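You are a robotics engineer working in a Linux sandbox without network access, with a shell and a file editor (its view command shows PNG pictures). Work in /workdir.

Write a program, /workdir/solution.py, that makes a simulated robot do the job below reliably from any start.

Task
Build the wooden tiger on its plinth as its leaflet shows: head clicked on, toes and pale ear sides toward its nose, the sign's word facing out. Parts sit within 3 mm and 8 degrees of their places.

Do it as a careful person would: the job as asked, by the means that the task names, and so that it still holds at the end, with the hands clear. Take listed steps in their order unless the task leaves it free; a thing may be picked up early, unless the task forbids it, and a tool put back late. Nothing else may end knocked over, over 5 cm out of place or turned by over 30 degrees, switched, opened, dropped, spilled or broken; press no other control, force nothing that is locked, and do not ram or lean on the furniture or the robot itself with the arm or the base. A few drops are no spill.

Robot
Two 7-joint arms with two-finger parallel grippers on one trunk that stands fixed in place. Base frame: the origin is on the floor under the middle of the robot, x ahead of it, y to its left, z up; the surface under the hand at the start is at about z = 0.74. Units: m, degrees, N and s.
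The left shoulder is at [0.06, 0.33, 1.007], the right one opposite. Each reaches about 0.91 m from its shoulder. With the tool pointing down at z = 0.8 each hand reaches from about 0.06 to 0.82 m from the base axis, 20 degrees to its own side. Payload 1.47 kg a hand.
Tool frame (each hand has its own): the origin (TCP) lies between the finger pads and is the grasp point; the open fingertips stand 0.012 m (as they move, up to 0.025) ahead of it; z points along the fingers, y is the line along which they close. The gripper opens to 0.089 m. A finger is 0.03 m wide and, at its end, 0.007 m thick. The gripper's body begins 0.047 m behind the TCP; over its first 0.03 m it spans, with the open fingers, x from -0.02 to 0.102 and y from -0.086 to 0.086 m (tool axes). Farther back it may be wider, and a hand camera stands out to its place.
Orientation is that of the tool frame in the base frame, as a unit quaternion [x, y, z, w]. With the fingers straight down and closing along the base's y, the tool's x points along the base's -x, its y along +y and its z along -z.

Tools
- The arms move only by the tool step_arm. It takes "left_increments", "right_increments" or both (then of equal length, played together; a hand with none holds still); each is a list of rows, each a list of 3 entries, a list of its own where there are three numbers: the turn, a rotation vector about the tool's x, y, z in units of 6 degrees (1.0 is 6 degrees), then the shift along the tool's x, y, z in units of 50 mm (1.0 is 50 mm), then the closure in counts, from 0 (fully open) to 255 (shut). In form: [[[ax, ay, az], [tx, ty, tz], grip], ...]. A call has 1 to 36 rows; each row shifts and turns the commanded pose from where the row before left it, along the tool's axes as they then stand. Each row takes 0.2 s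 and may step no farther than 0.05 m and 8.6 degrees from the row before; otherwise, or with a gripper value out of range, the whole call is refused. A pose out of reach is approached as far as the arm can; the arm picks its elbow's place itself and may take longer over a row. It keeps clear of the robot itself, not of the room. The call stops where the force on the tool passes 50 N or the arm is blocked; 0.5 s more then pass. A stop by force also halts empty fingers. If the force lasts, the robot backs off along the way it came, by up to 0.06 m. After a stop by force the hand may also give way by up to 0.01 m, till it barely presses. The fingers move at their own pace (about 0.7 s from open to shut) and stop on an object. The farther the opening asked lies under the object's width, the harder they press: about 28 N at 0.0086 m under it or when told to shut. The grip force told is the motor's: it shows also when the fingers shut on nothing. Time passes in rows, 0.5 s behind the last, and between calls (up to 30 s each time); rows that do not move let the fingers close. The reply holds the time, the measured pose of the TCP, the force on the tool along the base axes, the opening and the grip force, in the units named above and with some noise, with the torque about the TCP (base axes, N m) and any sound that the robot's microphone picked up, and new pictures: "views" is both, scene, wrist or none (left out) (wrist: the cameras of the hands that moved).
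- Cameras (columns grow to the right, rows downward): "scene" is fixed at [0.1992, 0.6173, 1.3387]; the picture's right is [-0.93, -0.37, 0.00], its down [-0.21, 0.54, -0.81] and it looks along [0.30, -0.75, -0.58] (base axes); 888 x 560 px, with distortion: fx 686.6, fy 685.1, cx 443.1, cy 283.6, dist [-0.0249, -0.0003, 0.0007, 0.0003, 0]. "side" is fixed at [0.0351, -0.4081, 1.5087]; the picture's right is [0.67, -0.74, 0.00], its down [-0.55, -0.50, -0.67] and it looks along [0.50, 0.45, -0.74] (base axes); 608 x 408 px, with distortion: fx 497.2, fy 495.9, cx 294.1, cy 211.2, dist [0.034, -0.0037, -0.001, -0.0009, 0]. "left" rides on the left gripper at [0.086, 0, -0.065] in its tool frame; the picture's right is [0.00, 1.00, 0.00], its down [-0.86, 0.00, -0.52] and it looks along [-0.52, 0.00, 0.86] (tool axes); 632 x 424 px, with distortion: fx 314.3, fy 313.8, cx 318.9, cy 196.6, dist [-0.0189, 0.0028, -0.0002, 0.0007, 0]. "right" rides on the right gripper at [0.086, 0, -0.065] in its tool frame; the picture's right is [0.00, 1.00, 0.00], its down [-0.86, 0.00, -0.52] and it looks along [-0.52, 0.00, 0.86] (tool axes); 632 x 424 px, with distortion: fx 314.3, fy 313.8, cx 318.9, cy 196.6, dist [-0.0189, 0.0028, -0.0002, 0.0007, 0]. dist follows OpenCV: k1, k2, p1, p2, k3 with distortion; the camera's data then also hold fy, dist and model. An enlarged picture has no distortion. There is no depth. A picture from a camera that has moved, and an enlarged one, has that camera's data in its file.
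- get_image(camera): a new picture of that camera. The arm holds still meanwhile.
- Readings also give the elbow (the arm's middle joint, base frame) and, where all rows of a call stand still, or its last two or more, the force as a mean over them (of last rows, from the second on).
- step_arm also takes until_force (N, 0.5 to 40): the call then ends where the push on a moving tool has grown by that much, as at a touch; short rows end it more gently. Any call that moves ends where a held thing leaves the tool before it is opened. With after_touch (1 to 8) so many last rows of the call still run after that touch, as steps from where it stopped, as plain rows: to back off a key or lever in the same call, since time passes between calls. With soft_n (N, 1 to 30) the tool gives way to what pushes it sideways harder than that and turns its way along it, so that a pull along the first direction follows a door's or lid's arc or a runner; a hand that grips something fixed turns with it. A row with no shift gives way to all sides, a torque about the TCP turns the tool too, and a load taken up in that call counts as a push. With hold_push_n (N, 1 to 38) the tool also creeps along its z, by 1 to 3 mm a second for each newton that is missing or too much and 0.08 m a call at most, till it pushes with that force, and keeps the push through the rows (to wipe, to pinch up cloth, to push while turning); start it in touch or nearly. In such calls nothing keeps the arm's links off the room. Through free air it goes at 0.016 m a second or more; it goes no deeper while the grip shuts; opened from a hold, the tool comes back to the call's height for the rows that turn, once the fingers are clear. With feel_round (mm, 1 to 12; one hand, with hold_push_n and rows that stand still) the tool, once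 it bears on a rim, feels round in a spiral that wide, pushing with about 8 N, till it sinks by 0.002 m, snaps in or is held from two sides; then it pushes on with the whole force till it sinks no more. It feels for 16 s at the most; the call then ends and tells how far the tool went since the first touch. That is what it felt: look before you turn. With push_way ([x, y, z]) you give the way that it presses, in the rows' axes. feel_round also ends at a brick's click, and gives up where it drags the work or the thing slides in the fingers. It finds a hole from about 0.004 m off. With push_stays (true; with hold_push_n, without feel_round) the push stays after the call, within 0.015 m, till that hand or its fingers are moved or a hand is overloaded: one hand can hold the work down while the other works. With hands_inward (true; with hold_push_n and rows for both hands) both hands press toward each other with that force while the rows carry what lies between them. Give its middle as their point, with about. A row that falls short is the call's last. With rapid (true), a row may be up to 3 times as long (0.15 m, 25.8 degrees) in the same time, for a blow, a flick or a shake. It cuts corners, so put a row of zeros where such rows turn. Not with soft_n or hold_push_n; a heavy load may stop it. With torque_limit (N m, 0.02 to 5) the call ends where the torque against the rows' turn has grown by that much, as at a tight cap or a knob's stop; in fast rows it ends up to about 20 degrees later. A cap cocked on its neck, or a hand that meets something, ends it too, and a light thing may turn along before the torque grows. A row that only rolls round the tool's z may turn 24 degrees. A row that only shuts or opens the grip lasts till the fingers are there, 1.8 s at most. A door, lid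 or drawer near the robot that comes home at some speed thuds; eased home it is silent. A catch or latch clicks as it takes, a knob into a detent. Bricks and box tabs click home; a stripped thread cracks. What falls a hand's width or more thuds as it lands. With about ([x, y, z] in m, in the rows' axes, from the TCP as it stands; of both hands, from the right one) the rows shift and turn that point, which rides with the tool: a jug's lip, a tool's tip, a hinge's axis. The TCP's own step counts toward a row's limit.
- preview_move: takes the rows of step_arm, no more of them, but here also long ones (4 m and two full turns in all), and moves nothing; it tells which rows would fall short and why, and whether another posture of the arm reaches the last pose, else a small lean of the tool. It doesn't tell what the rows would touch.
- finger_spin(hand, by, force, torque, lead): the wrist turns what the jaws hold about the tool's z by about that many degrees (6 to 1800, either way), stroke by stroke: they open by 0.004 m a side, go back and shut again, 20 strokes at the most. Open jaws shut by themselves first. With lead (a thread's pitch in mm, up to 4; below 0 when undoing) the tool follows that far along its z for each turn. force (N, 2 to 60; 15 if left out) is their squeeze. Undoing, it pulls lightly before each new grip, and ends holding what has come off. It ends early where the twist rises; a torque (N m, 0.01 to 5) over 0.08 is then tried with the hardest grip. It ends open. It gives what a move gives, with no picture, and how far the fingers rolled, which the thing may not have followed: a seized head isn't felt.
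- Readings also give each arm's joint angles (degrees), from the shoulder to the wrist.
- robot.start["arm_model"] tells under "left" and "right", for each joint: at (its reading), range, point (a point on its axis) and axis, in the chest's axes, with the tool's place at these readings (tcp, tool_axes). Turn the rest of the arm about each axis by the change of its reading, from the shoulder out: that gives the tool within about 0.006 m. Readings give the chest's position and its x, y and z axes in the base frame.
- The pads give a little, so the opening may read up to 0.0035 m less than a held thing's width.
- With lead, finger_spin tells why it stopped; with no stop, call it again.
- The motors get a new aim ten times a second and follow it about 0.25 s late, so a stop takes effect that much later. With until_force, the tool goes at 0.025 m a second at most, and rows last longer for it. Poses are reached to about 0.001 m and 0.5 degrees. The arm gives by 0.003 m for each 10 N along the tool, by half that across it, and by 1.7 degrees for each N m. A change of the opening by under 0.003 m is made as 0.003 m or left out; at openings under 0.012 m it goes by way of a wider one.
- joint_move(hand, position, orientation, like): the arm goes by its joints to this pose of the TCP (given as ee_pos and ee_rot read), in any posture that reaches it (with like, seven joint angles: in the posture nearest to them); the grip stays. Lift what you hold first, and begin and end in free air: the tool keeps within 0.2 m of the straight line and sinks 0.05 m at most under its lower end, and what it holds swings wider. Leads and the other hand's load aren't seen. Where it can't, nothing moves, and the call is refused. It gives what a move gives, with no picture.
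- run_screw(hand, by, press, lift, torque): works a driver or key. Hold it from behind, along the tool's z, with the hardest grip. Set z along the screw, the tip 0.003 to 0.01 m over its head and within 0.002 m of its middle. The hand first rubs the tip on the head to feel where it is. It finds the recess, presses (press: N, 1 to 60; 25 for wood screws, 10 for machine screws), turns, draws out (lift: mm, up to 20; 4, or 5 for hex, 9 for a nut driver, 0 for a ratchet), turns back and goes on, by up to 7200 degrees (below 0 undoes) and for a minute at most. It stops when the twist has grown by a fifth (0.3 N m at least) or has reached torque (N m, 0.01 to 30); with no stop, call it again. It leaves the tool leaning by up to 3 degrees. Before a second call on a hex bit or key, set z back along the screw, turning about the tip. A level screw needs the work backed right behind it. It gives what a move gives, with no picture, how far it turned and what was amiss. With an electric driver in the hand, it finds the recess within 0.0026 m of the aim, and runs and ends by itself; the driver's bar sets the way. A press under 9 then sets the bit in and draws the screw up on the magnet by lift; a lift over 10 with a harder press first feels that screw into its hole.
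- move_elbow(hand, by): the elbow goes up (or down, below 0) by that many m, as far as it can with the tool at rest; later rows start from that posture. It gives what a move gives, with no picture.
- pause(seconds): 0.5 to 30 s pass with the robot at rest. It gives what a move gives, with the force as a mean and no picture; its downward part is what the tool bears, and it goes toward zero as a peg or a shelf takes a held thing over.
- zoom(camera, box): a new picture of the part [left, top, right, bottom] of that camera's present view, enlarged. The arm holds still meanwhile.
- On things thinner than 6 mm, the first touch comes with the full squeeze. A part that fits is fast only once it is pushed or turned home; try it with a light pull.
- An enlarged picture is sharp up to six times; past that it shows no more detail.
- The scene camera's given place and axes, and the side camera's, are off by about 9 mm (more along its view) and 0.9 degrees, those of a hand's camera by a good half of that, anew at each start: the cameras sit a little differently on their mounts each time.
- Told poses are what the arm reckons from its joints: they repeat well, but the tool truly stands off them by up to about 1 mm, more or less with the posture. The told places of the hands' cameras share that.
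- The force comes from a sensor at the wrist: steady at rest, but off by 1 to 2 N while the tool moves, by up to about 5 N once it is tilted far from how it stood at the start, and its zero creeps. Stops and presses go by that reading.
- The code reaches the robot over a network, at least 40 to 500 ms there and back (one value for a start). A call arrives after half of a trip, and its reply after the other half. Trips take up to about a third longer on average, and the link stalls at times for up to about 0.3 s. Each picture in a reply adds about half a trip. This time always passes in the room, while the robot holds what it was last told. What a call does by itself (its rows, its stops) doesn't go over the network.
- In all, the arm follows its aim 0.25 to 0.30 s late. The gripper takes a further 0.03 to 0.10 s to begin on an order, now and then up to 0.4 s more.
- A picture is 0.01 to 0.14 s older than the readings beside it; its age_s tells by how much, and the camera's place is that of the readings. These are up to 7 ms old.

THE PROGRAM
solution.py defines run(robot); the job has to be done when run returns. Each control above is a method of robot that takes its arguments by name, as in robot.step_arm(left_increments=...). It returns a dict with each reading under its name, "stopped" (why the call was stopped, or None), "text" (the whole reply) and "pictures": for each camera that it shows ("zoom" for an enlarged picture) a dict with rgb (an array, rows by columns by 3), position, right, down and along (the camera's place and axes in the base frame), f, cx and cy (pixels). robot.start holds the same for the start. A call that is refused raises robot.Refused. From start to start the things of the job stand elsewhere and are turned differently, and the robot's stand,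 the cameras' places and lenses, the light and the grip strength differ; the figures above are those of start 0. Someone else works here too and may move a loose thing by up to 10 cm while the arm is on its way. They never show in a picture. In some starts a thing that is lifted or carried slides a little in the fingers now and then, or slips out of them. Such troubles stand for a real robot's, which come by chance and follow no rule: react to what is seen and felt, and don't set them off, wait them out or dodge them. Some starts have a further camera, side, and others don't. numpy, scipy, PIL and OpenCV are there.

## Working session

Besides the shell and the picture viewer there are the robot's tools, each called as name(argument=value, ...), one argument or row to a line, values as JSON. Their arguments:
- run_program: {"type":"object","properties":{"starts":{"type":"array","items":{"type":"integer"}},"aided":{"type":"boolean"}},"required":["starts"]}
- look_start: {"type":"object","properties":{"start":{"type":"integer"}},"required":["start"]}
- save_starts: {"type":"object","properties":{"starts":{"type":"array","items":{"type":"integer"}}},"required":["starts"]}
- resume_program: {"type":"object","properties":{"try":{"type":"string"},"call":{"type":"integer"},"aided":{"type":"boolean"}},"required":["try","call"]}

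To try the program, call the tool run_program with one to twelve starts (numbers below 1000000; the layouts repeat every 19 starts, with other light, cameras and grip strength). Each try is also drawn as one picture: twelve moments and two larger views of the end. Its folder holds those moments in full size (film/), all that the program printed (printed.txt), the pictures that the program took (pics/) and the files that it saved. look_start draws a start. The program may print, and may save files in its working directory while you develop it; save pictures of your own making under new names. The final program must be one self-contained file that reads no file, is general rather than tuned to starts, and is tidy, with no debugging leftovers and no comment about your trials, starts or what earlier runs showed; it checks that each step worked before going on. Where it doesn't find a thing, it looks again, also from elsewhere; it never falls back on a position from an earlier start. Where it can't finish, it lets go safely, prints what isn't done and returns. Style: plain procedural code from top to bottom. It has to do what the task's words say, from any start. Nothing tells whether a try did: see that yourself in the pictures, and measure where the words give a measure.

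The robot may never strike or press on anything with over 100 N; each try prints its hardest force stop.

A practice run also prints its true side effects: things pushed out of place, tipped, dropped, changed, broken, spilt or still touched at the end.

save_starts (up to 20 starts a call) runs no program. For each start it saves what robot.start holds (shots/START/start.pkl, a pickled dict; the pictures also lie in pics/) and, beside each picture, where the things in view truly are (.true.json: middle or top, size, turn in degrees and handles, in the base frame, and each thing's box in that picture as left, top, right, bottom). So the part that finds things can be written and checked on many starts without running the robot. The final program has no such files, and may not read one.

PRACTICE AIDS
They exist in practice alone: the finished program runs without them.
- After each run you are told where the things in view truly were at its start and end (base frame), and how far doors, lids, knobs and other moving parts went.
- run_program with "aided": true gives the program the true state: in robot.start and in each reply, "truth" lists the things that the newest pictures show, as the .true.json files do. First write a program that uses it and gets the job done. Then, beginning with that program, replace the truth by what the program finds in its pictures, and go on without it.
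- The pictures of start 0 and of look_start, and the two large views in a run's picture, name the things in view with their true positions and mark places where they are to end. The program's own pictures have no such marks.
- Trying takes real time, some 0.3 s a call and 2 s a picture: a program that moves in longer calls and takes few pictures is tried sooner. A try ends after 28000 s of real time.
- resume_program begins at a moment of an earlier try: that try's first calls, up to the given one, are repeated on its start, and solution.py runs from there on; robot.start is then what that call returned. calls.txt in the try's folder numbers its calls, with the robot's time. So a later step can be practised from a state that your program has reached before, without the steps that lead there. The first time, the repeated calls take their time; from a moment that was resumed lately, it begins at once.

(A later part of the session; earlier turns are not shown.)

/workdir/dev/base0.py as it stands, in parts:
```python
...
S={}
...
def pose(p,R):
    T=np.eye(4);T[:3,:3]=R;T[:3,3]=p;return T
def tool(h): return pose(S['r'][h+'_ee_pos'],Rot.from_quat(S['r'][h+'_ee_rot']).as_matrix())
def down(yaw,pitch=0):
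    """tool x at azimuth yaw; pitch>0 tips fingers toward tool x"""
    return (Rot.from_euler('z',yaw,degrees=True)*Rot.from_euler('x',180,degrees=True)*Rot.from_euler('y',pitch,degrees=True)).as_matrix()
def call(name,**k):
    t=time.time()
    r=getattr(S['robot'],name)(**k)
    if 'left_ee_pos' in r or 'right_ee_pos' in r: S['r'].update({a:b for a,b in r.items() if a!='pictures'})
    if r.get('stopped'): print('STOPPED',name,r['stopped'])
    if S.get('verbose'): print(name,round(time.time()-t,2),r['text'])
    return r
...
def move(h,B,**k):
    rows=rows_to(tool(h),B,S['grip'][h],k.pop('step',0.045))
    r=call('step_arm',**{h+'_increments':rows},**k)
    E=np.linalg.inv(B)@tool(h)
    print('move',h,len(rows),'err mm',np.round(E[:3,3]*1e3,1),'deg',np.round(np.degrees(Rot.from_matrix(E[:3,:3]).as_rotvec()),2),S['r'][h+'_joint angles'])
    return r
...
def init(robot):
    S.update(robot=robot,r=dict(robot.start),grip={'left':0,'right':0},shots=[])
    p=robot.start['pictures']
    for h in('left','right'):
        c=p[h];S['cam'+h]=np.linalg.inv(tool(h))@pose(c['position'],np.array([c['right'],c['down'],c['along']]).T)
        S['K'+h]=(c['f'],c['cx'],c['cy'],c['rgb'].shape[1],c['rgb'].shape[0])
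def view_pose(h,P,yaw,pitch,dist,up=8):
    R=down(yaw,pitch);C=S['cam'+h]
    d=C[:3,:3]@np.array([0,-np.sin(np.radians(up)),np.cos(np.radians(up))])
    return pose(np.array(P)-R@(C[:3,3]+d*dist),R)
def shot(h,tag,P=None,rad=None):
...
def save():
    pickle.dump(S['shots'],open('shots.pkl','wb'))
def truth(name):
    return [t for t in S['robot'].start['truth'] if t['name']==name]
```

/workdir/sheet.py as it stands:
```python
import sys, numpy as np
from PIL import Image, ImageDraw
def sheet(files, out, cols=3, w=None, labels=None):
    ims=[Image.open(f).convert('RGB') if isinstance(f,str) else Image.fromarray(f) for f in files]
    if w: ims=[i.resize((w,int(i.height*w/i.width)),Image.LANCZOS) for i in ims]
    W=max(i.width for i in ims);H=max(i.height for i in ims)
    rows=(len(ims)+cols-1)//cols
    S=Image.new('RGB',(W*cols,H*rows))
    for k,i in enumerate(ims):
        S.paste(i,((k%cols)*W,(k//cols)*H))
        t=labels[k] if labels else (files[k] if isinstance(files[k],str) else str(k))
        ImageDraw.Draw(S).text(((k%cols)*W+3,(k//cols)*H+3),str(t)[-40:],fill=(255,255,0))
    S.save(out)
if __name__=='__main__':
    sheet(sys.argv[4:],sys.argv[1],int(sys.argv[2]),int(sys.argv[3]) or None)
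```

View /tmp/a.png

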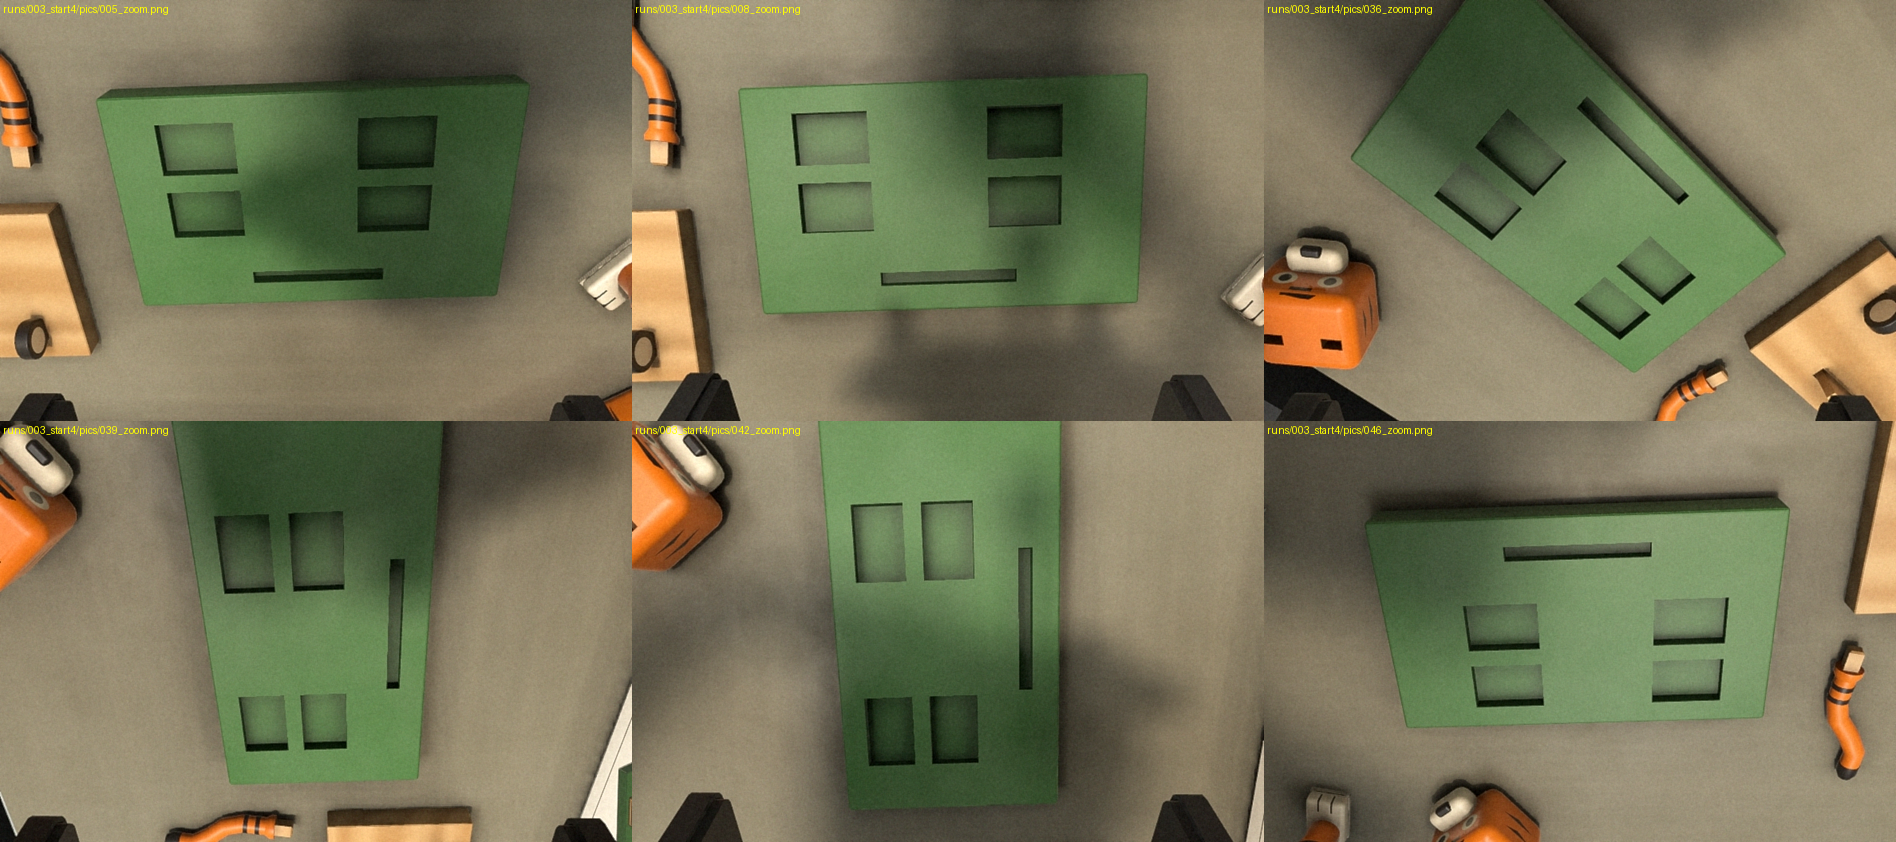

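```bash
cd /workdir; python3 - <<'E'
import pickle,numpy as np
from scipy.spatial.transform import Rotation as Rot
np.set_printoptions(precision=2,suppress=True,linewidth=150)
sh=pickle.load(open('runs/003_start4/shots.pkl','rb'))
d=pickle.load(open('shots/4/start.pkl','rb'))
m=d['arm_model']['left']
def fk(q):
    T=np.eye(4)
    for a,p,dq in zip(m['axis'],m['point'],np.array(q)-m['at']):
        R=Rot.from_rotvec(np.array(a)/np.linalg.norm(a)*np.radians(dq)).as_matrix()
        J=np.eye(4);J[:3,:3]=R;J[:3,3]=p-R@p;T=T@J
    E=np.eye(4);E[:3,:3]=np.array(m['tool_axes']).T;E[:3,3]=m['tcp']
    T=T@E;T[2,3]+=1.007;return T
for s in sh:
    c=s['pic'];C=np.eye(4);C[:3,:3]=np.array([c['right'],c['down'],c['along']]).T;C[:3,3]=c['position']
    X=np.linalg.inv(s['tool'])@C
    print(X[:3,3]*1e3,Rot.from_matrix(X[:3,:3]).as_euler('xyz',degrees=True),(fk(s['q'])[:3,3]-s['tool'][:3,3])*1e3,c['rgb'].shape,c['f'],c['cx'],c['cy'],c['age_s'])
for s in range(19):
    d=pickle.load(open(f'shots/{s}/start.pkl','rb'))
    p=d['pictures']
    print(s,d['left_joint angles'],d['right_joint angles'],[(p[h]['f'],p[h]['cx'],p[h]['cy'],p[h]['rgb'].shape[:2]) for h in('left','right','scene')])
E
```

```text
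[ 86.     0.03 -65.9 ] [-31.1   -0.16  89.98] [0.47 0.05 0.16] (424, 632, 3) 314.3 318.9 196.6 0.021
[ 86.     0.33 -66.  ] [-31.11  -0.18  89.98] [0.47 0.05 0.16] (421, 632, 3) 562.2 316.2 292.4 0.015
[ 86.17  -0.27 -65.51] [-31.19  -0.04  89.86] [0.23 0.14 0.43] (424, 632, 3) 314.3 318.9 196.6 0.037
[ 86.2    0.03 -65.6 ] [-31.24  -0.06  89.85] [0.23 0.14 0.43] (421, 632, 3) 506.9 316.2 282.1 0.018
[ 85.66  -1.05 -65.43] [-31.06   0.1   89.92] [0.37 0.44 0.12] (424, 632, 3) 314.3 318.9 196.6 0.046
[ 85.56  -1.15 -65.41] [-31.01   0.12  89.93] [0.37 0.44 0.12] (421, 632, 3) 562.4 317.1 290.6 0.031
[ 86.14  -0.88 -65.52] [-31.09  -0.03  90.06] [-0.21 -0.18 -0.2 ] (424, 632, 3) 314.3 318.9 196.6 0.021
[ 86.14  -0.88 -65.52] [-31.08  -0.05  90.06] [-0.21 -0.18 -0.2 ] (421, 632, 3) 559.6 323.4 294.7 0.026
[ 86.05  -1.16 -65.39] [-31.09  -0.02  89.83] [-0.17 -0.25 -0.24] (424, 632, 3) 314.3 318.9 196.6 0.043
[ 86.05  -1.16 -65.39] [-31.09  -0.03  89.83] [-0.17 -0.25 -0.24] (421, 632, 3) 559.6 323.4 294.7 0.024
[ 86.05  -1.16 -65.39] [-31.09  -0.02  89.83] [-0.17 -0.25 -0.24] (424, 632, 3) 314.3 318.9 196.6 0.044
[ 86.05  -1.16 -65.39] [-31.09  -0.03  89.83] [-0.17 -0.25 -0.24] (421, 632, 3) 559.6 323.4 294.7 0.025
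[ 86.05  -1.16 -65.39] [-31.09  -0.02  89.83] [-0.17 -0.25 -0.24] (424, 632, 3) 314.3 318.9 196.6 0.045
[ 86.05  -1.16 -65.39] [-31.09  -0.02  89.83] [-0.17 -0.25 -0.24] (421, 632, 3) 559.6 323.4 294.7 0.036
[ 86.05  -1.16 -65.39] [-31.09  -0.03  89.83] [-0.17 -0.25 -0.24] (424, 632, 3) 314.3 318.9 196.6 0.033
[ 86.05  -1.16 -65.39] [-31.09  -0.03  89.83] [-0.17 -0.25 -0.24] (421, 632, 3) 559.6 323.4 294.7 0.044
[ 86.05  -1.16 -65.39] [-31.09  -0.02  89.83] [-0.17 -0.25 -0.24] (424, 632, 3) 314.3 318.9 196.6 0.041
[ 86.05  -1.16 -65.39] [-31.09  -0.02  89.83] [-0.17 -0.25 -0.24] (421, 632, 3) 559.6 323.4 294.7 0.023
[ 85.93   0.73 -65.46] [-31.28   0.06  89.92] [-0.32  0.19  0.1 ] (424, 632, 3) 314.3 318.9 196.6 0.042
[ 86.     0.38 -65.47] [-31.25   0.07  89.84] [-0.32  0.19  0.1 ] (421, 632, 3) 562.2 318.0 292.4 0.036
[ 85.43   0.26 -65.78] [-31.15  -0.08  90.09] [-0.21  0.05 -0.13] (424, 632, 3) 314.3 318.9 196.6 0.046
[ 85.63   0.26 -65.79] [-31.16  -0.09  90.11] [-0.21  0.05 -0.13] (421, 632, 3) 562.2 318.0 294.1 0.037
[ 86.06   0.11 -65.68] [-31.28  -0.07  89.99] [ 0.17 -0.19  0.51] (424, 632, 3) 314.3 318.9 196.6 0.035
[ 86.21   0.21 -65.51] [-31.35  -0.08  90.  ] [ 0.17 -0.19  0.51] (421, 632, 3) 505.0 317.0 280.9 0.039
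[ 86.63   0.94 -65.72] [-31.24  -0.02  90.08] [ 0.22 -0.1   0.58] (424, 632, 3) 314.3 318.9 196.6 0.035
[ 86.53   1.04 -65.62] [-31.25  -0.02  90.07] [ 0.22 -0.1   0.58] (421, 632, 3) 659.5 319.3 304.1 0.03
[ 87.51   0.09 -65.42] [-31.13   0.06  89.83] [0.36 0.42 0.03] (424, 632, 3) 314.3 318.9 196.6 0.042
[ 87.61  -0.01 -65.52] [-31.12   0.06  89.79] [0.36 0.42 0.03] (421, 632, 3) 656.3 315.1 306.9 0.024
[ 86.08  -1.11 -65.77] [-31.    -0.01  89.86] [-0.19  0.23 -0.05] (424, 632, 3) 314.3 318.9 196.6 0.02
[ 86.08  -1.21 -65.77] [-31.    -0.01  89.84] [-0.19  0.23 -0.05] (421, 632, 3) 656.3 315.1 304.6 0.047
0 [39.9, -13.6, -13.6, 115.2, -3.2, 78.1, -152.6] [-64.8, 30.7, 90.5, 106.7, -31.8, 75.9, -145.7] [(314.3, 318.9, 196.6, (424, 632)), (314.3, 318.9, 196.6, (424, 632)), (686.6, 443.1, 283.6, (560, 888))]
1 [80.7, -47.3, -46.0, 127.3, -32.0, 89.6, -134.1] [35.9, -9.9, 3.7, 108.6, 0.7, 81.2, -140.5] [(314.3, 318.9, 196.6, (424, 632)), (314.3, 318.9, 196.6, (424, 632)), (737.9, 443.1, 283.6, (560, 888))]
2 [91.1, -28.5, -67.7, 121.4, -27.7, 72.3, -144.8] [62.0, -21.5, -22.8, 118.8, -8.3, 81.2, -138.3] [(314.3, 318.9, 196.6, (424, 632)), (314.3, 318.9, 196.6, (424, 632)), (703.3, 443.1, 283.6, (560, 888))]
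3 [69.9, -15.8, -44.1, 115.1, -11.3, 76.7, -150.5] [86.6, -20.9, -51.9, 114.9, -16.7, 78.7, -140.0] [(314.3, 318.9, 196.6, (424, 632)), (314.3, 318.9, 196.6, (424, 632)), (701.3, 443.1, 283.6, (560, 888))]
4 [-33.3, -14.8, -16.3, 127.4, -4.4, 66.9, 132.6] [61.9, -22.7, -23.1, 120.3, -8.8, 80.9, -138.2] [(314.3, 318.9, 196.6, (424, 632)), (314.3, 318.9, 196.6, (424, 632)), (737.9, 443.1, 283.6, (560, 888))]
5 [-70.9, -32.1, 39.7, 119.2, 19.9, 86.7, 143.0] [24.7, 7.8, 14.5, 104.8, -2.2, 67.5, -140.1] [(314.3, 318.9, 196.6, (424, 632)), (314.3, 318.9, 196.6, (424, 632)), (656.3, 443.1, 283.6, (560, 888))]
6 [82.9, -39.6, -47.8, 123.2, -28.2, 86.4, -135.4] [26.6, -1.6, 5.5, 112.9, 0.2, 68.8, -148.0] [(314.3, 318.9, 196.6, (424, 632)), (314.3, 318.9, 196.6, (424, 632)), (725.2, 443.1, 283.6, (560, 888))]
7 [28.0, -1.4, 4.8, 105.4, 0.1, 76.0, -147.2] [70.8, -24.5, -56.5, 120.8, -21.0, 74.4, -157.2] [(314.3, 318.9, 196.6, (424, 632)), (314.3, 318.9, 196.6, (424, 632)), (710.4, 443.1, 283.6, (560, 888))]
8 [82.8, -40.0, -47.4, 123.0, -28.4, 87.0, -135.3] [25.9, -2.1, 5.7, 114.8, 0.2, 67.2, -148.5] [(314.3, 318.9, 196.6, (424, 632)), (314.3, 318.9, 196.6, (424, 632)), (651.7, 443.1, 283.6, (560, 888))]
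9 [40.0, -14.2, -14.1, 119.2, -3.9, 74.8, -153.0] [10.7, -2.0, 3.5, 116.1, 0.1, 65.9, -165.9] [(314.3, 318.9, 196.6, (424, 632)), (314.3, 318.9, 196.6, (424, 632)), (664.8, 443.1, 283.6, (560, 888))]
10 [67.7, -16.4, -42.8, 113.6, -11.1, 78.7, -151.6] [77.9, -36.3, -43.6, 119.3, -24.0, 88.7, -139.2] [(314.3, 318.9, 196.6, (424, 632)), (314.3, 318.9, 196.6, (424, 632)), (737.9, 443.1, 283.6, (560, 888))]
11 [37.0, -22.0, -14.9, 117.7, -5.5, 83.6, -156.3] [49.8, -16.3, -11.5, 114.3, -3.2, 81.7, -140.8] [(314.3, 318.9, 196.6, (424, 632)), (314.3, 318.9, 196.6, (424, 632)), (737.9, 443.1, 283.6, (560, 888))]
12 [40.4, -11.8, -13.2, 114.7, -2.7, 76.7, -151.9] [77.2, -37.0, -44.8, 124.2, -25.2, 84.5, -138.7] [(314.3, 318.9, 196.6, (424, 632)), (314.3, 318.9, 196.6, (424, 632)), (737.9, 443.1, 283.6, (560, 888))]
13 [39.0, -15.6, -14.6, 124.7, -4.1, 70.5, -153.6] [83.1, -20.8, -49.8, 117.7, -16.2, 76.7, -141.0] [(314.3, 318.9, 196.6, (424, 632)), (314.3, 318.9, 196.6, (424, 632)), (694.2, 443.1, 283.6, (560, 888))]
14 [-23.5, -11.1, 6.9, 124.1, 1.5, 66.7, 162.8] [18.7, 10.8, 18.3, 93.5, -3.5, 76.3, -142.5] [(314.3, 318.9, 196.6, (424, 632)), (314.3, 318.9, 196.6, (424, 632)), (545.6, 443.1, 283.6, (560, 888))]
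15 [66.5, -21.6, -37.0, 118.1, -13.0, 79.6, -146.1] [84.6, -24.9, -49.8, 116.0, -19.0, 81.1, -139.4] [(314.3, 318.9, 196.6, (424, 632)), (314.3, 318.9, 196.6, (424, 632)), (734.2, 443.1, 283.6, (560, 888))]
16 [90.1, -29.3, -67.5, 122.7, -28.5, 71.7, -144.7] [-60.0, 36.1, 90.5, 104.4, -36.9, 78.7, -141.0] [(314.3, 318.9, 196.6, (424, 632)), (314.3, 318.9, 196.6, (424, 632)), (737.9, 443.1, 283.6, (560, 888))]
17 [39.0, -17.4, -14.9, 122.4, -4.6, 74.4, -154.0] [82.1, -25.9, -50.3, 123.9, -20.5, 74.4, -139.6] [(314.3, 318.9, 196.6, (424, 632)), (314.3, 318.9, 196.6, (424, 632)), (737.9, 443.1, 283.6, (560, 888))]
18 [61.4, -26.1, -23.1, 120.6, -10.1, 83.7, -138.5] [83.4, -16.8, -50.8, 118.8, -13.6, 72.5, -142.1] [(314.3, 318.9, 196.6, (424, 632)), (314.3, 318.9, 196.6, (424, 632)), (737.9, 443.1, 283.6, (560, 888))]
```

```bash
cd /workdir; cat >> dev/base0.py <<'E'
def rot(v): return cv2.Rodrigues(np.asarray(v,float))[0]
def fk(h,q):
    m=S['robot'].start['arm_model'][h];T=pose([0,0,1.007],np.eye(3));ax=[];pt=[]
    for a,p,dq in zip(np.array(m['axis']),np.array(m['point']),np.radians(np.array(q)-m['at'])):
        ax.append(T[:3,:3]@a);pt.append(T[:3,:3]@p+T[:3,3])
        R=rot(a*dq);T=T@pose(p-R@p,R)
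    T=T@pose(m['tcp'],np.array(m['tool_axes']).T)
    ax=np.array(ax);pt=np.array(pt)
    return T,np.vstack([np.cross(ax,T[:3,3]-pt).T,ax.T*0.3])
def ik(h,B):
    m=S['robot'].start['arm_model'][h];sg=1 if h=='right' else -1
    lo,hi=np.array(m['range']).T
    az=np.degrees(np.arctan2(B[1,3]+0.33*sg,B[0,3]-0.06))
    j7=(sg*(az-np.degrees(np.arctan2(B[1,0],B[0,0])))+180)%360-180
    q=np.array([sg*az,0,0,115,0,65,j7],float)
    for it in range(60):
        T,J=fk(h,q)
        e=np.r_[B[:3,3]-T[:3,3],0.3*Rot.from_matrix(B[:3,:3]@T[:3,:3].T).as_rotvec()]
        Ji=J.T@np.linalg.inv(J@J.T+1e-4*np.eye(6))
        g=np.zeros(7);g[2]=-0.3*q[2];g+=2*(np.clip(q,lo+20,hi-20)-q)
        dq=np.degrees(Ji@e)+(np.eye(7)-Ji@J)@g*(it<40)*0.5
        q=np.clip(q+dq*min(1,20/np.abs(dq).max()),lo+3,hi-3)
    return q if np.linalg.norm(e)<1e-3 else None
def jmove(h,B):
    q=ik(h,B)
    if q is None: print('no ik');return False
    t0=S['r']['time'];q0=np.array(S['r'][h+'_joint angles'])
    try: call('joint_move',hand=h,position=list(B[:3,3]),orientation=list(Rot.from_matrix(B[:3,:3]).as_quat()),like=list(q))
    except S['robot'].Refused as e:
        print('refused',e);return False
    E=np.linalg.inv(B)@tool(h)
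    print('jmove',h,'dt',round(S['r']['time']-t0,1),'dq',np.abs(q-q0).max().round(),'err mm',np.round(E[:3,3]*1e3,1),'deg',np.round(np.degrees(Rot.from_matrix(E[:3,:3]).as_rotvec()),2),S['r'][h+'_joint angles'],q.round())
    return True
E
cat > dev/ex2.py <<'E'
def run(robot):
    init(robot)
    jmove('right',pose([0.25,-0.5,1.1],down(0)))
    h='left'
    for name,i,rad in(('front leg',0,.042),('hind leg',1,.042),('tiger body',0,.07),('tiger head',0,.042),('tiger tail',0,.05),('tiger ear',0,.025),('name sign',0,.035),('tiger plinth',0,.09)):
        t=truth(name)[i];P=np.array(t['centre'])
        B=tool(h);B[2,3]=max(B[2,3],0.97);move(h,B)
        views=[(t['yaw']+a,p) for a,p in((0,-25),(90,-25),(180,-25),(270,-25),(45,25))]
        az=np.degrees(np.arctan2(P[1]-.33,P[0]-.06))
        views.sort(key=lambda v:(v[0]-az+180)%360*(1 if S['r'][h+'_joint angles'][6]<0 else -1))
        for yaw,pitch in views:
            B=view_pose(h,P,yaw,pitch,0.27)
            if (B@S['cam'+h])[0,3]>0.66: continue
            if jmove(h,B): shot(h,name,P,rad)
    save()
E
cat dev/base0.py dev/ex2.py > solution.py
```

```text
(no output)
```

run_program(
  starts=[4,5],
  aided=true,
)

```text
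start 4: the program ran to its end; ended at 105 s after 73 calls; force stops 0; side effects: none; picture: runs/004_start4/film.png
truly, at the start (base frame, m): tiger plinth middle [0.422, 0.103, 0.751], turned 92.0 degrees; front leg middle [0.345, 0.344, 0.774], turned 59.0 degrees; front leg middle [0.249, 0.344, 0.774], turned 158.0 degrees; hind leg middle [0.283, 0.265, 0.774], turned 169.0 degrees; hind leg middle [0.469, 0.28, 0.774], turned 141.0 degrees; tiger body middle [0.607, 0.292, 0.779], turned 127.0 degrees; neck ruff middle [0.272, -0.169, 0.747], turned -140.0 degrees; tiger ear middle [0.501, -0.06, 0.763], turned -88.0 degrees; tiger ear middle [0.503, -0.11, 0.763], turned -88.0 degrees; tiger tail middle [0.36, -0.053, 0.747], turned -95.0 degrees; name sign middle [0.45, -0.117, 0.761], turned -88.0 degrees; tiger head middle [0.277, 0.167, 0.763], turned -141.0 degrees; long rose stem middle [0.505, -0.338, 0.832], turned -90.0 degrees; leaf sprig middle [0.385, -0.34, 0.795], turned -90.0 degrees; short rose stem middle [0.445, -0.34, 0.812], turned -90.0 degrees; leaf sprig middle [0.325, -0.34, 0.795], turned -90.0 degrees
truly, at the end (base frame, m): tiger plinth middle [0.422, 0.103, 0.751], turned 92.0 degrees; front leg middle [0.345, 0.344, 0.774], turned 59.0 degrees; front leg middle [0.249, 0.344, 0.774], turned 158.0 degrees; hind leg middle [0.283, 0.265, 0.774], turned 169.0 degrees; hind leg middle [0.469, 0.28, 0.774], turned 141.0 degrees; tiger body middle [0.607, 0.292, 0.779], turned 127.0 degrees; neck ruff middle [0.272, -0.169, 0.747], turned -140.0 degrees; tiger ear middle [0.501, -0.06, 0.763], turned -88.0 degrees; tiger ear middle [0.503, -0.11, 0.763], turned -88.0 degrees; tiger tail middle [0.36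, -0.053, 0.747], turned -95.0 degrees; name sign middle [0.45, -0.117, 0.761], turned -88.0 degrees; tiger head middle [0.277, 0.167, 0.763], turned -141.0 degrees; parts stand middle [0.478, -0.116, 0.748], turned -88.0 degrees; tiger leaflet middle [0.695, -0.034, 0.873], turned -92.0 degrees; leaf sprig middle [0.385, -0.4, 0.795], turned -90.0 degrees; leaf sprig middle [0.325, -0.34, 0.795], turned -90.0 degrees
4. 90. 31.]
jmove left dt 2.9 dq 81.0 err mm [ 0.2  0.3 -0.5] deg [-0.2   0.06  0.14] [51.1, -18.4, 1.5, 153.6, -1.4, 19.7, 3.5] [ 52. -18.   0. 154.  -3.  20.   5.]
jmove left dt 3.1 dq 83.0 err mm [ 0.2 -0.8  0.7] deg [-0.08  0.    0.16] [62.3, 39.8, 2.7, 70.0, -13.9, 92.3, -28.3] [ 64.  40.   0.  70. -13.  92. -29.]
jmove left dt 2.7 dq 72.0 err mm [ 0.5  0.2 -0.4] deg [0.21 0.01 0.12] [64.3, -9.5, 5.1, 142.4, -34.2, 40.7, -90.7] [ 69.  -9.   0. 142. -35.  41. -90.]
move left 2 err mm [ 0.2 -0.   0.2] deg [ 0.09  0.13 -0.14] [68.7, -15.5, 2.1, 137.3, -28.8, 51.0, -97.3]
jmove left dt 2.3 dq 21.0 err mm [ 0.6 -0.3 -0.4] deg [ 0.31  0.05 -0.06] [59.5, 5.1, -4.7, 124.1, -31.8, 40.8, -100.6] [  55.    5.    0.  124.  -32.   41. -100.]
no ik
jmove left dt 4.1 dq 97.0 err mm [ 0.6 -0.2 -0.1] deg [-0.02 -0.17 -0.01] [50.7, -0.4, -9.4, 132.4, 1.7, 23.2, -3.1] [ 41.  -1.  -0. 133.   2.  23.  -3.]
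jmove left dt 3.4 dq 100.0 err mm [ 0.4 -0.2  0.5] deg [0.04 0.09 0.08] [31.5, 6.9, -4.4, 121.4, 32.9, 44.0, 96.6] [ 27.   7.  -0. 121.  32.  44.  97.]
move left 2 err mm [-0.5  0.5 -0.2] deg [ 0. -0. -0.] [31.2, 3.2, -4.8, 117.6, 29.0, 50.5, 101.4]
jmove left dt 1.3 dq 12.0 err mm [-0.1 -0.5 -0.4] deg [0.04 0.09 0.08] [36.4, 4.4, 0.4, 125.6, 32.0, 38.3, 105.4] [ 37.   4.  -0. 126.  32.  38. 105.]
no ik
jmove left dt 3.2 dq 92.0 err mm [ 0.2  0.  -0. ] deg [-0.08  0.09  0.13] [40.6, 0.6, 9.4, 131.5, -7.8, 23.2, 13.4] [ 50.   1.   0. 131.  -7.  23.  13.]
no ik
jmove left dt 3.4 dq 106.0 err mm [-0.1 -0.6 -0.7] deg [-0.14  0.04  0.03] [59.7, 9.9, 4.6, 117.3, -33.0, 47.3, -92.4] [ 64.  10.   0. 118. -32.  47. -93.]
move left 2 err mm [0.3 0.9 0.7] deg [-0.    0.11  0.  ] [59.2, 6.1, 5.7, 113.8, -29.6, 53.8, -96.7]
jmove left dt 1.9 dq 46.0 err mm [ 0.   0.5 -0.1] deg [-0.16 -0.07 -0.08] [47.2, -29.0, 1.4, 159.8, -31.7, 37.1, -105.8] [  47.  -29.    1.  160.  -32.   37. -106.]
jmove left dt 2.9 dq 72.0 err mm [ 0.8  0.2 -0. ] deg [-0.05 -0.01  0.02] [47.3, 21.6, 1.9, 98.0, -16.3, 80.8, -33.3] [ 49.  21.   0.  98. -16.  81. -34.]
jmove left dt 2.4 dq 54.0 err mm [ 0.1 -0.1 -0.4] deg [-0.02 -0.18  0.01] [21.8, 29.7, -0.4, 85.1, 10.0, 88.6, 21.0] [22. 30. -0. 85. 10. 88. 21.]
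jmove left dt 2.6 dq 61.0 err mm [ 0.3 -0.7 -0.2] deg [-0.04 -0.24 -0.32] [8.6, -15.1, 0.0, 145.9, 33.6, 49.3, 78.7] [  9. -15.  -1. 146.  33.  49.  79.]
jmove left dt 3.1 dq 88.0 err mm [0.2 0.  0.2] deg [-0.05 -0.16  0.13] [52.2, 27.3, -21.9, 87.9, 4.6, 91.0, 166.5] [ 53.  27. -23.  88.   5.  91. 166.]

start 5: the program ran to its end; ended at 110 s after 75 calls; force stops 0; side effects: none; picture: runs/004_start5/film.png
truly, at the start (base frame, m): tiger plinth middle [0.422, 0.147, 0.751], turned -89.0 degrees; front leg middle [0.267, -0.003, 0.774], turned 178.0 degrees; front leg middle [0.293, 0.398, 0.774], turned -124.0 degrees; hind leg middle [0.389, 0.353, 0.774], turned -69.0 degrees; hind leg middle [0.293, 0.265, 0.774], turned -165.0 degrees; tiger body middle [0.494, 0.35, 0.779], turned 107.0 degrees; neck ruff middle [0.543, 0.158, 0.747], turned -2.0 degrees; tiger ear middle [0.477, -0.089, 0.763], turned -120.0 degrees; tiger ear middle [0.452, -0.133, 0.763], turned -120.0 degrees; tiger tail middle [0.546, 0.027, 0.747], turned 6.0 degrees; name sign middle [0.404, -0.111, 0.761], turned -120.0 degrees; tiger head middle [0.286, 0.165, 0.763], turned -99.0 degrees; parts stand middle [0.428, -0.125, 0.748], turned -120.0 degrees; long rose stem middle [0.505, -0.288, 0.832], turned -90.0 degrees; short rose stem middle [0.445, -0.29, 0.812], turned -90.0 degrees; leaf sprig middle [0.385, -0.29, 0.795], turned -90.0 degrees
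truly, at the end (base frame, m): tiger plinth middle [0.422, 0.147, 0.751], turned -89.0 degrees; front leg middle [0.267, -0.003, 0.774], turned 178.0 degrees; front leg middle [0.293, 0.398, 0.774], turned -124.0 degrees; hind leg middle [0.389, 0.353, 0.774], turned -69.0 degrees; hind leg middle [0.293, 0.265, 0.774], turned -165.0 degrees; tiger body middle [0.494, 0.35, 0.779], turned 107.0 degrees; neck ruff middle [0.543, 0.158, 0.747], turned -2.0 degrees; tiger ear middle [0.477, -0.089, 0.763], turned -120.0 degrees; tiger ear middle [0.452, -0.133, 0.763], turned -120.0 degrees; tiger tail middle [0.546, 0.027, 0.747], turned 6.0 degrees; name sign middle [0.404, -0.111, 0.761], turned -120.0 degrees; tiger head middle [0.286, 0.165, 0.763], turned -99.0 degrees; tiger leaflet middle [0.699, 0.209, 0.873], turned -89.0 degrees; moss block middle [0.285, -0.54, 0.758], turned -90.0 degrees; leaf sprig middle [0.385, -0.35, 0.795], turned -90.0 degrees; leaf sprig middle [0.325, -0.29, 0.795], turned -90.0 degrees
ove left dt 5.6 dq 214.0 err mm [0.5 0.2 0.1] deg [ 0.01  0.02 -0.11] [34.0, 1.7, 9.8, 131.5, -34.6, 35.1, -103.5] [  44.    2.    0.  131.  -34.   35. -104.]
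move left 2 err mm [-0.1 -0.3  0.3] deg [0.13 0.12 0.09] [34.4, -4.2, 10.5, 127.1, -26.9, 44.0, -111.7]
jmove left dt 1.6 dq 32.0 err mm [0.1 0.3 0. ] deg [ 0.22 -0.05 -0.01] [38.4, -3.7, 10.6, 138.2, -18.9, 22.6, -144.9] [  49.   -3.    0.  138.  -21.   23. -144.]
jmove left dt 3.2 dq 90.0 err mm [ 0.5 -0.1 -0.3] deg [ 0.03 -0.04 -0.12] [62.8, 46.0, -1.7, 58.5, -20.0, 89.2, -55.6] [ 62.  46.   0.  59. -21.  89. -55.]
jmove left dt 2.7 dq 66.0 err mm [ 0.   0.4 -0.3] deg [ 0.07 -0.12 -0.21] [38.3, 3.6, 0.2, 124.8, 26.6, 34.0, -56.2] [ 39.   4.  -0. 125.  27.  34. -57.]
no ik
jmove left dt 3.9 dq 130.0 err mm [0.6 0.3 0.2] deg [-0.05  0.16  0.06] [27.7, 23.0, -0.9, 96.9, 28.1, 64.4, 73.5] [27. 23. -0. 97. 28. 64. 74.]
move left 2 err mm [-0.4 -1.2  0.1] deg [ 0. -0.  0.] [27.5, 20.3, -1.1, 92.7, 26.7, 70.7, 76.6]
jmove left dt 1.3 dq 18.0 err mm [-0.1  0.1 -0.2] deg [-0.03  0.15  0.15] [31.7, 13.5, 1.8, 111.0, 29.3, 57.6, 76.9] [ 33.  13.  -0. 111.  30.  58.  77.]
no ik
jmove left dt 3.9 dq 124.0 err mm [0.4 0.1 0.1] deg [-0.    0.06  0.01] [33.7, -3.4, 13.2, 134.0, 25.7, 29.3, -48.3] [ 47.  -3.  -0. 134.  24.  29. -47.]
jmove left dt 2.8 dq 70.0 err mm [ 0.3 -0.3 -0.2] deg [ 0.06 -0.03  0.03] [67.5, 42.8, 1.4, 63.7, -20.3, 89.8, -48.3] [ 68.  43.   0.  64. -19.  90. -49.]
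jmove left dt 2.9 dq 81.0 err mm [ 0.8  0.  -0.2] deg [0.06 0.12 0.14] [57.2, -7.7, 1.5, 141.7, -26.6, 26.2, -129.5] [  58.   -8.    0.  142.  -27.   26. -129.]
move left 2 err mm [-0.4  0.3  0.2] deg [ 0.11 -0.03 -0.02] [58.7, -12.8, 1.2, 137.8, -20.9, 34.8, -135.1]
jmove left dt 2.4 dq 29.0 err mm [-0.1 -0.2  0.4] deg [-0.11  0.18  0.09] [43.0, -38.1, -1.0, 166.3, -29.8, 37.0, -115.2] [  43.  -38.   -1.  167.  -30.   37. -115.]
jmove left dt 3.7 dq 79.0 err mm [-0.1  0.5  0.4] deg [ 0.17 -0.08  0.13] [44.1, 15.0, 2.0, 107.5, -17.8, 77.0, -36.0] [ 46.  15.   0. 107. -17.  77. -36.]
jmove left dt 2.5 dq 57.0 err mm [-0.4  0.  -0.7] deg [-0.01  0.02  0.15] [21.2, -37.0, -0.6, 164.7, 18.6, 30.5, -37.7] [ 21. -37.  -0. 165.  19.  30. -38.]
jmove left dt 2.9 dq 75.0 err mm [ 0.1  0.1 -0.4] deg [ 0.06 -0.07 -0.19] [18.9, 26.9, -1.4, 89.3, 8.4, 87.8, 16.6] [18. 27. -0. 89.  8. 88. 17.]
jmove left dt 2.6 dq 56.0 err mm [ 0.4 -0.1 -0.2] deg [-0.08  0.09 -0.23] [1.6, -15.1, -0.5, 145.2, 31.5, 53.3, 72.4] [  2. -15.  -1. 145.  32.  53.  72.]
```

```bash
cd /workdir; cat > show.py <<'E'
import sys,pickle
from sheet import sheet
def show(runs,tags,out='/tmp/a.png',cols=4,w=None):
    ims=[];lab=[]
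    for r in runs:
        for i,s in enumerate(pickle.load(open(f'runs/{r}/shots.pkl','rb'))):
            if any(t in s['tag'] for t in tags): ims.append(s['pic']['rgb']);lab.append(f"{r} {i} {s['tag']}")
    sheet(ims,out,cols,w,lab)
E
python3 -c "
from show import *
show(['004_start4'],['leg'],cols=3)
show(['004_start4','004_start5'],['body'],'/tmp/b.png',cols=3)
show(['004_start4'],['head','tail'],'/tmp/c.png',cols=3)
show(['004_start4','004_start5'],['ear','sign'],'/tmp/d.png',cols=4,w=474)
"
```

```text
(no output)
```

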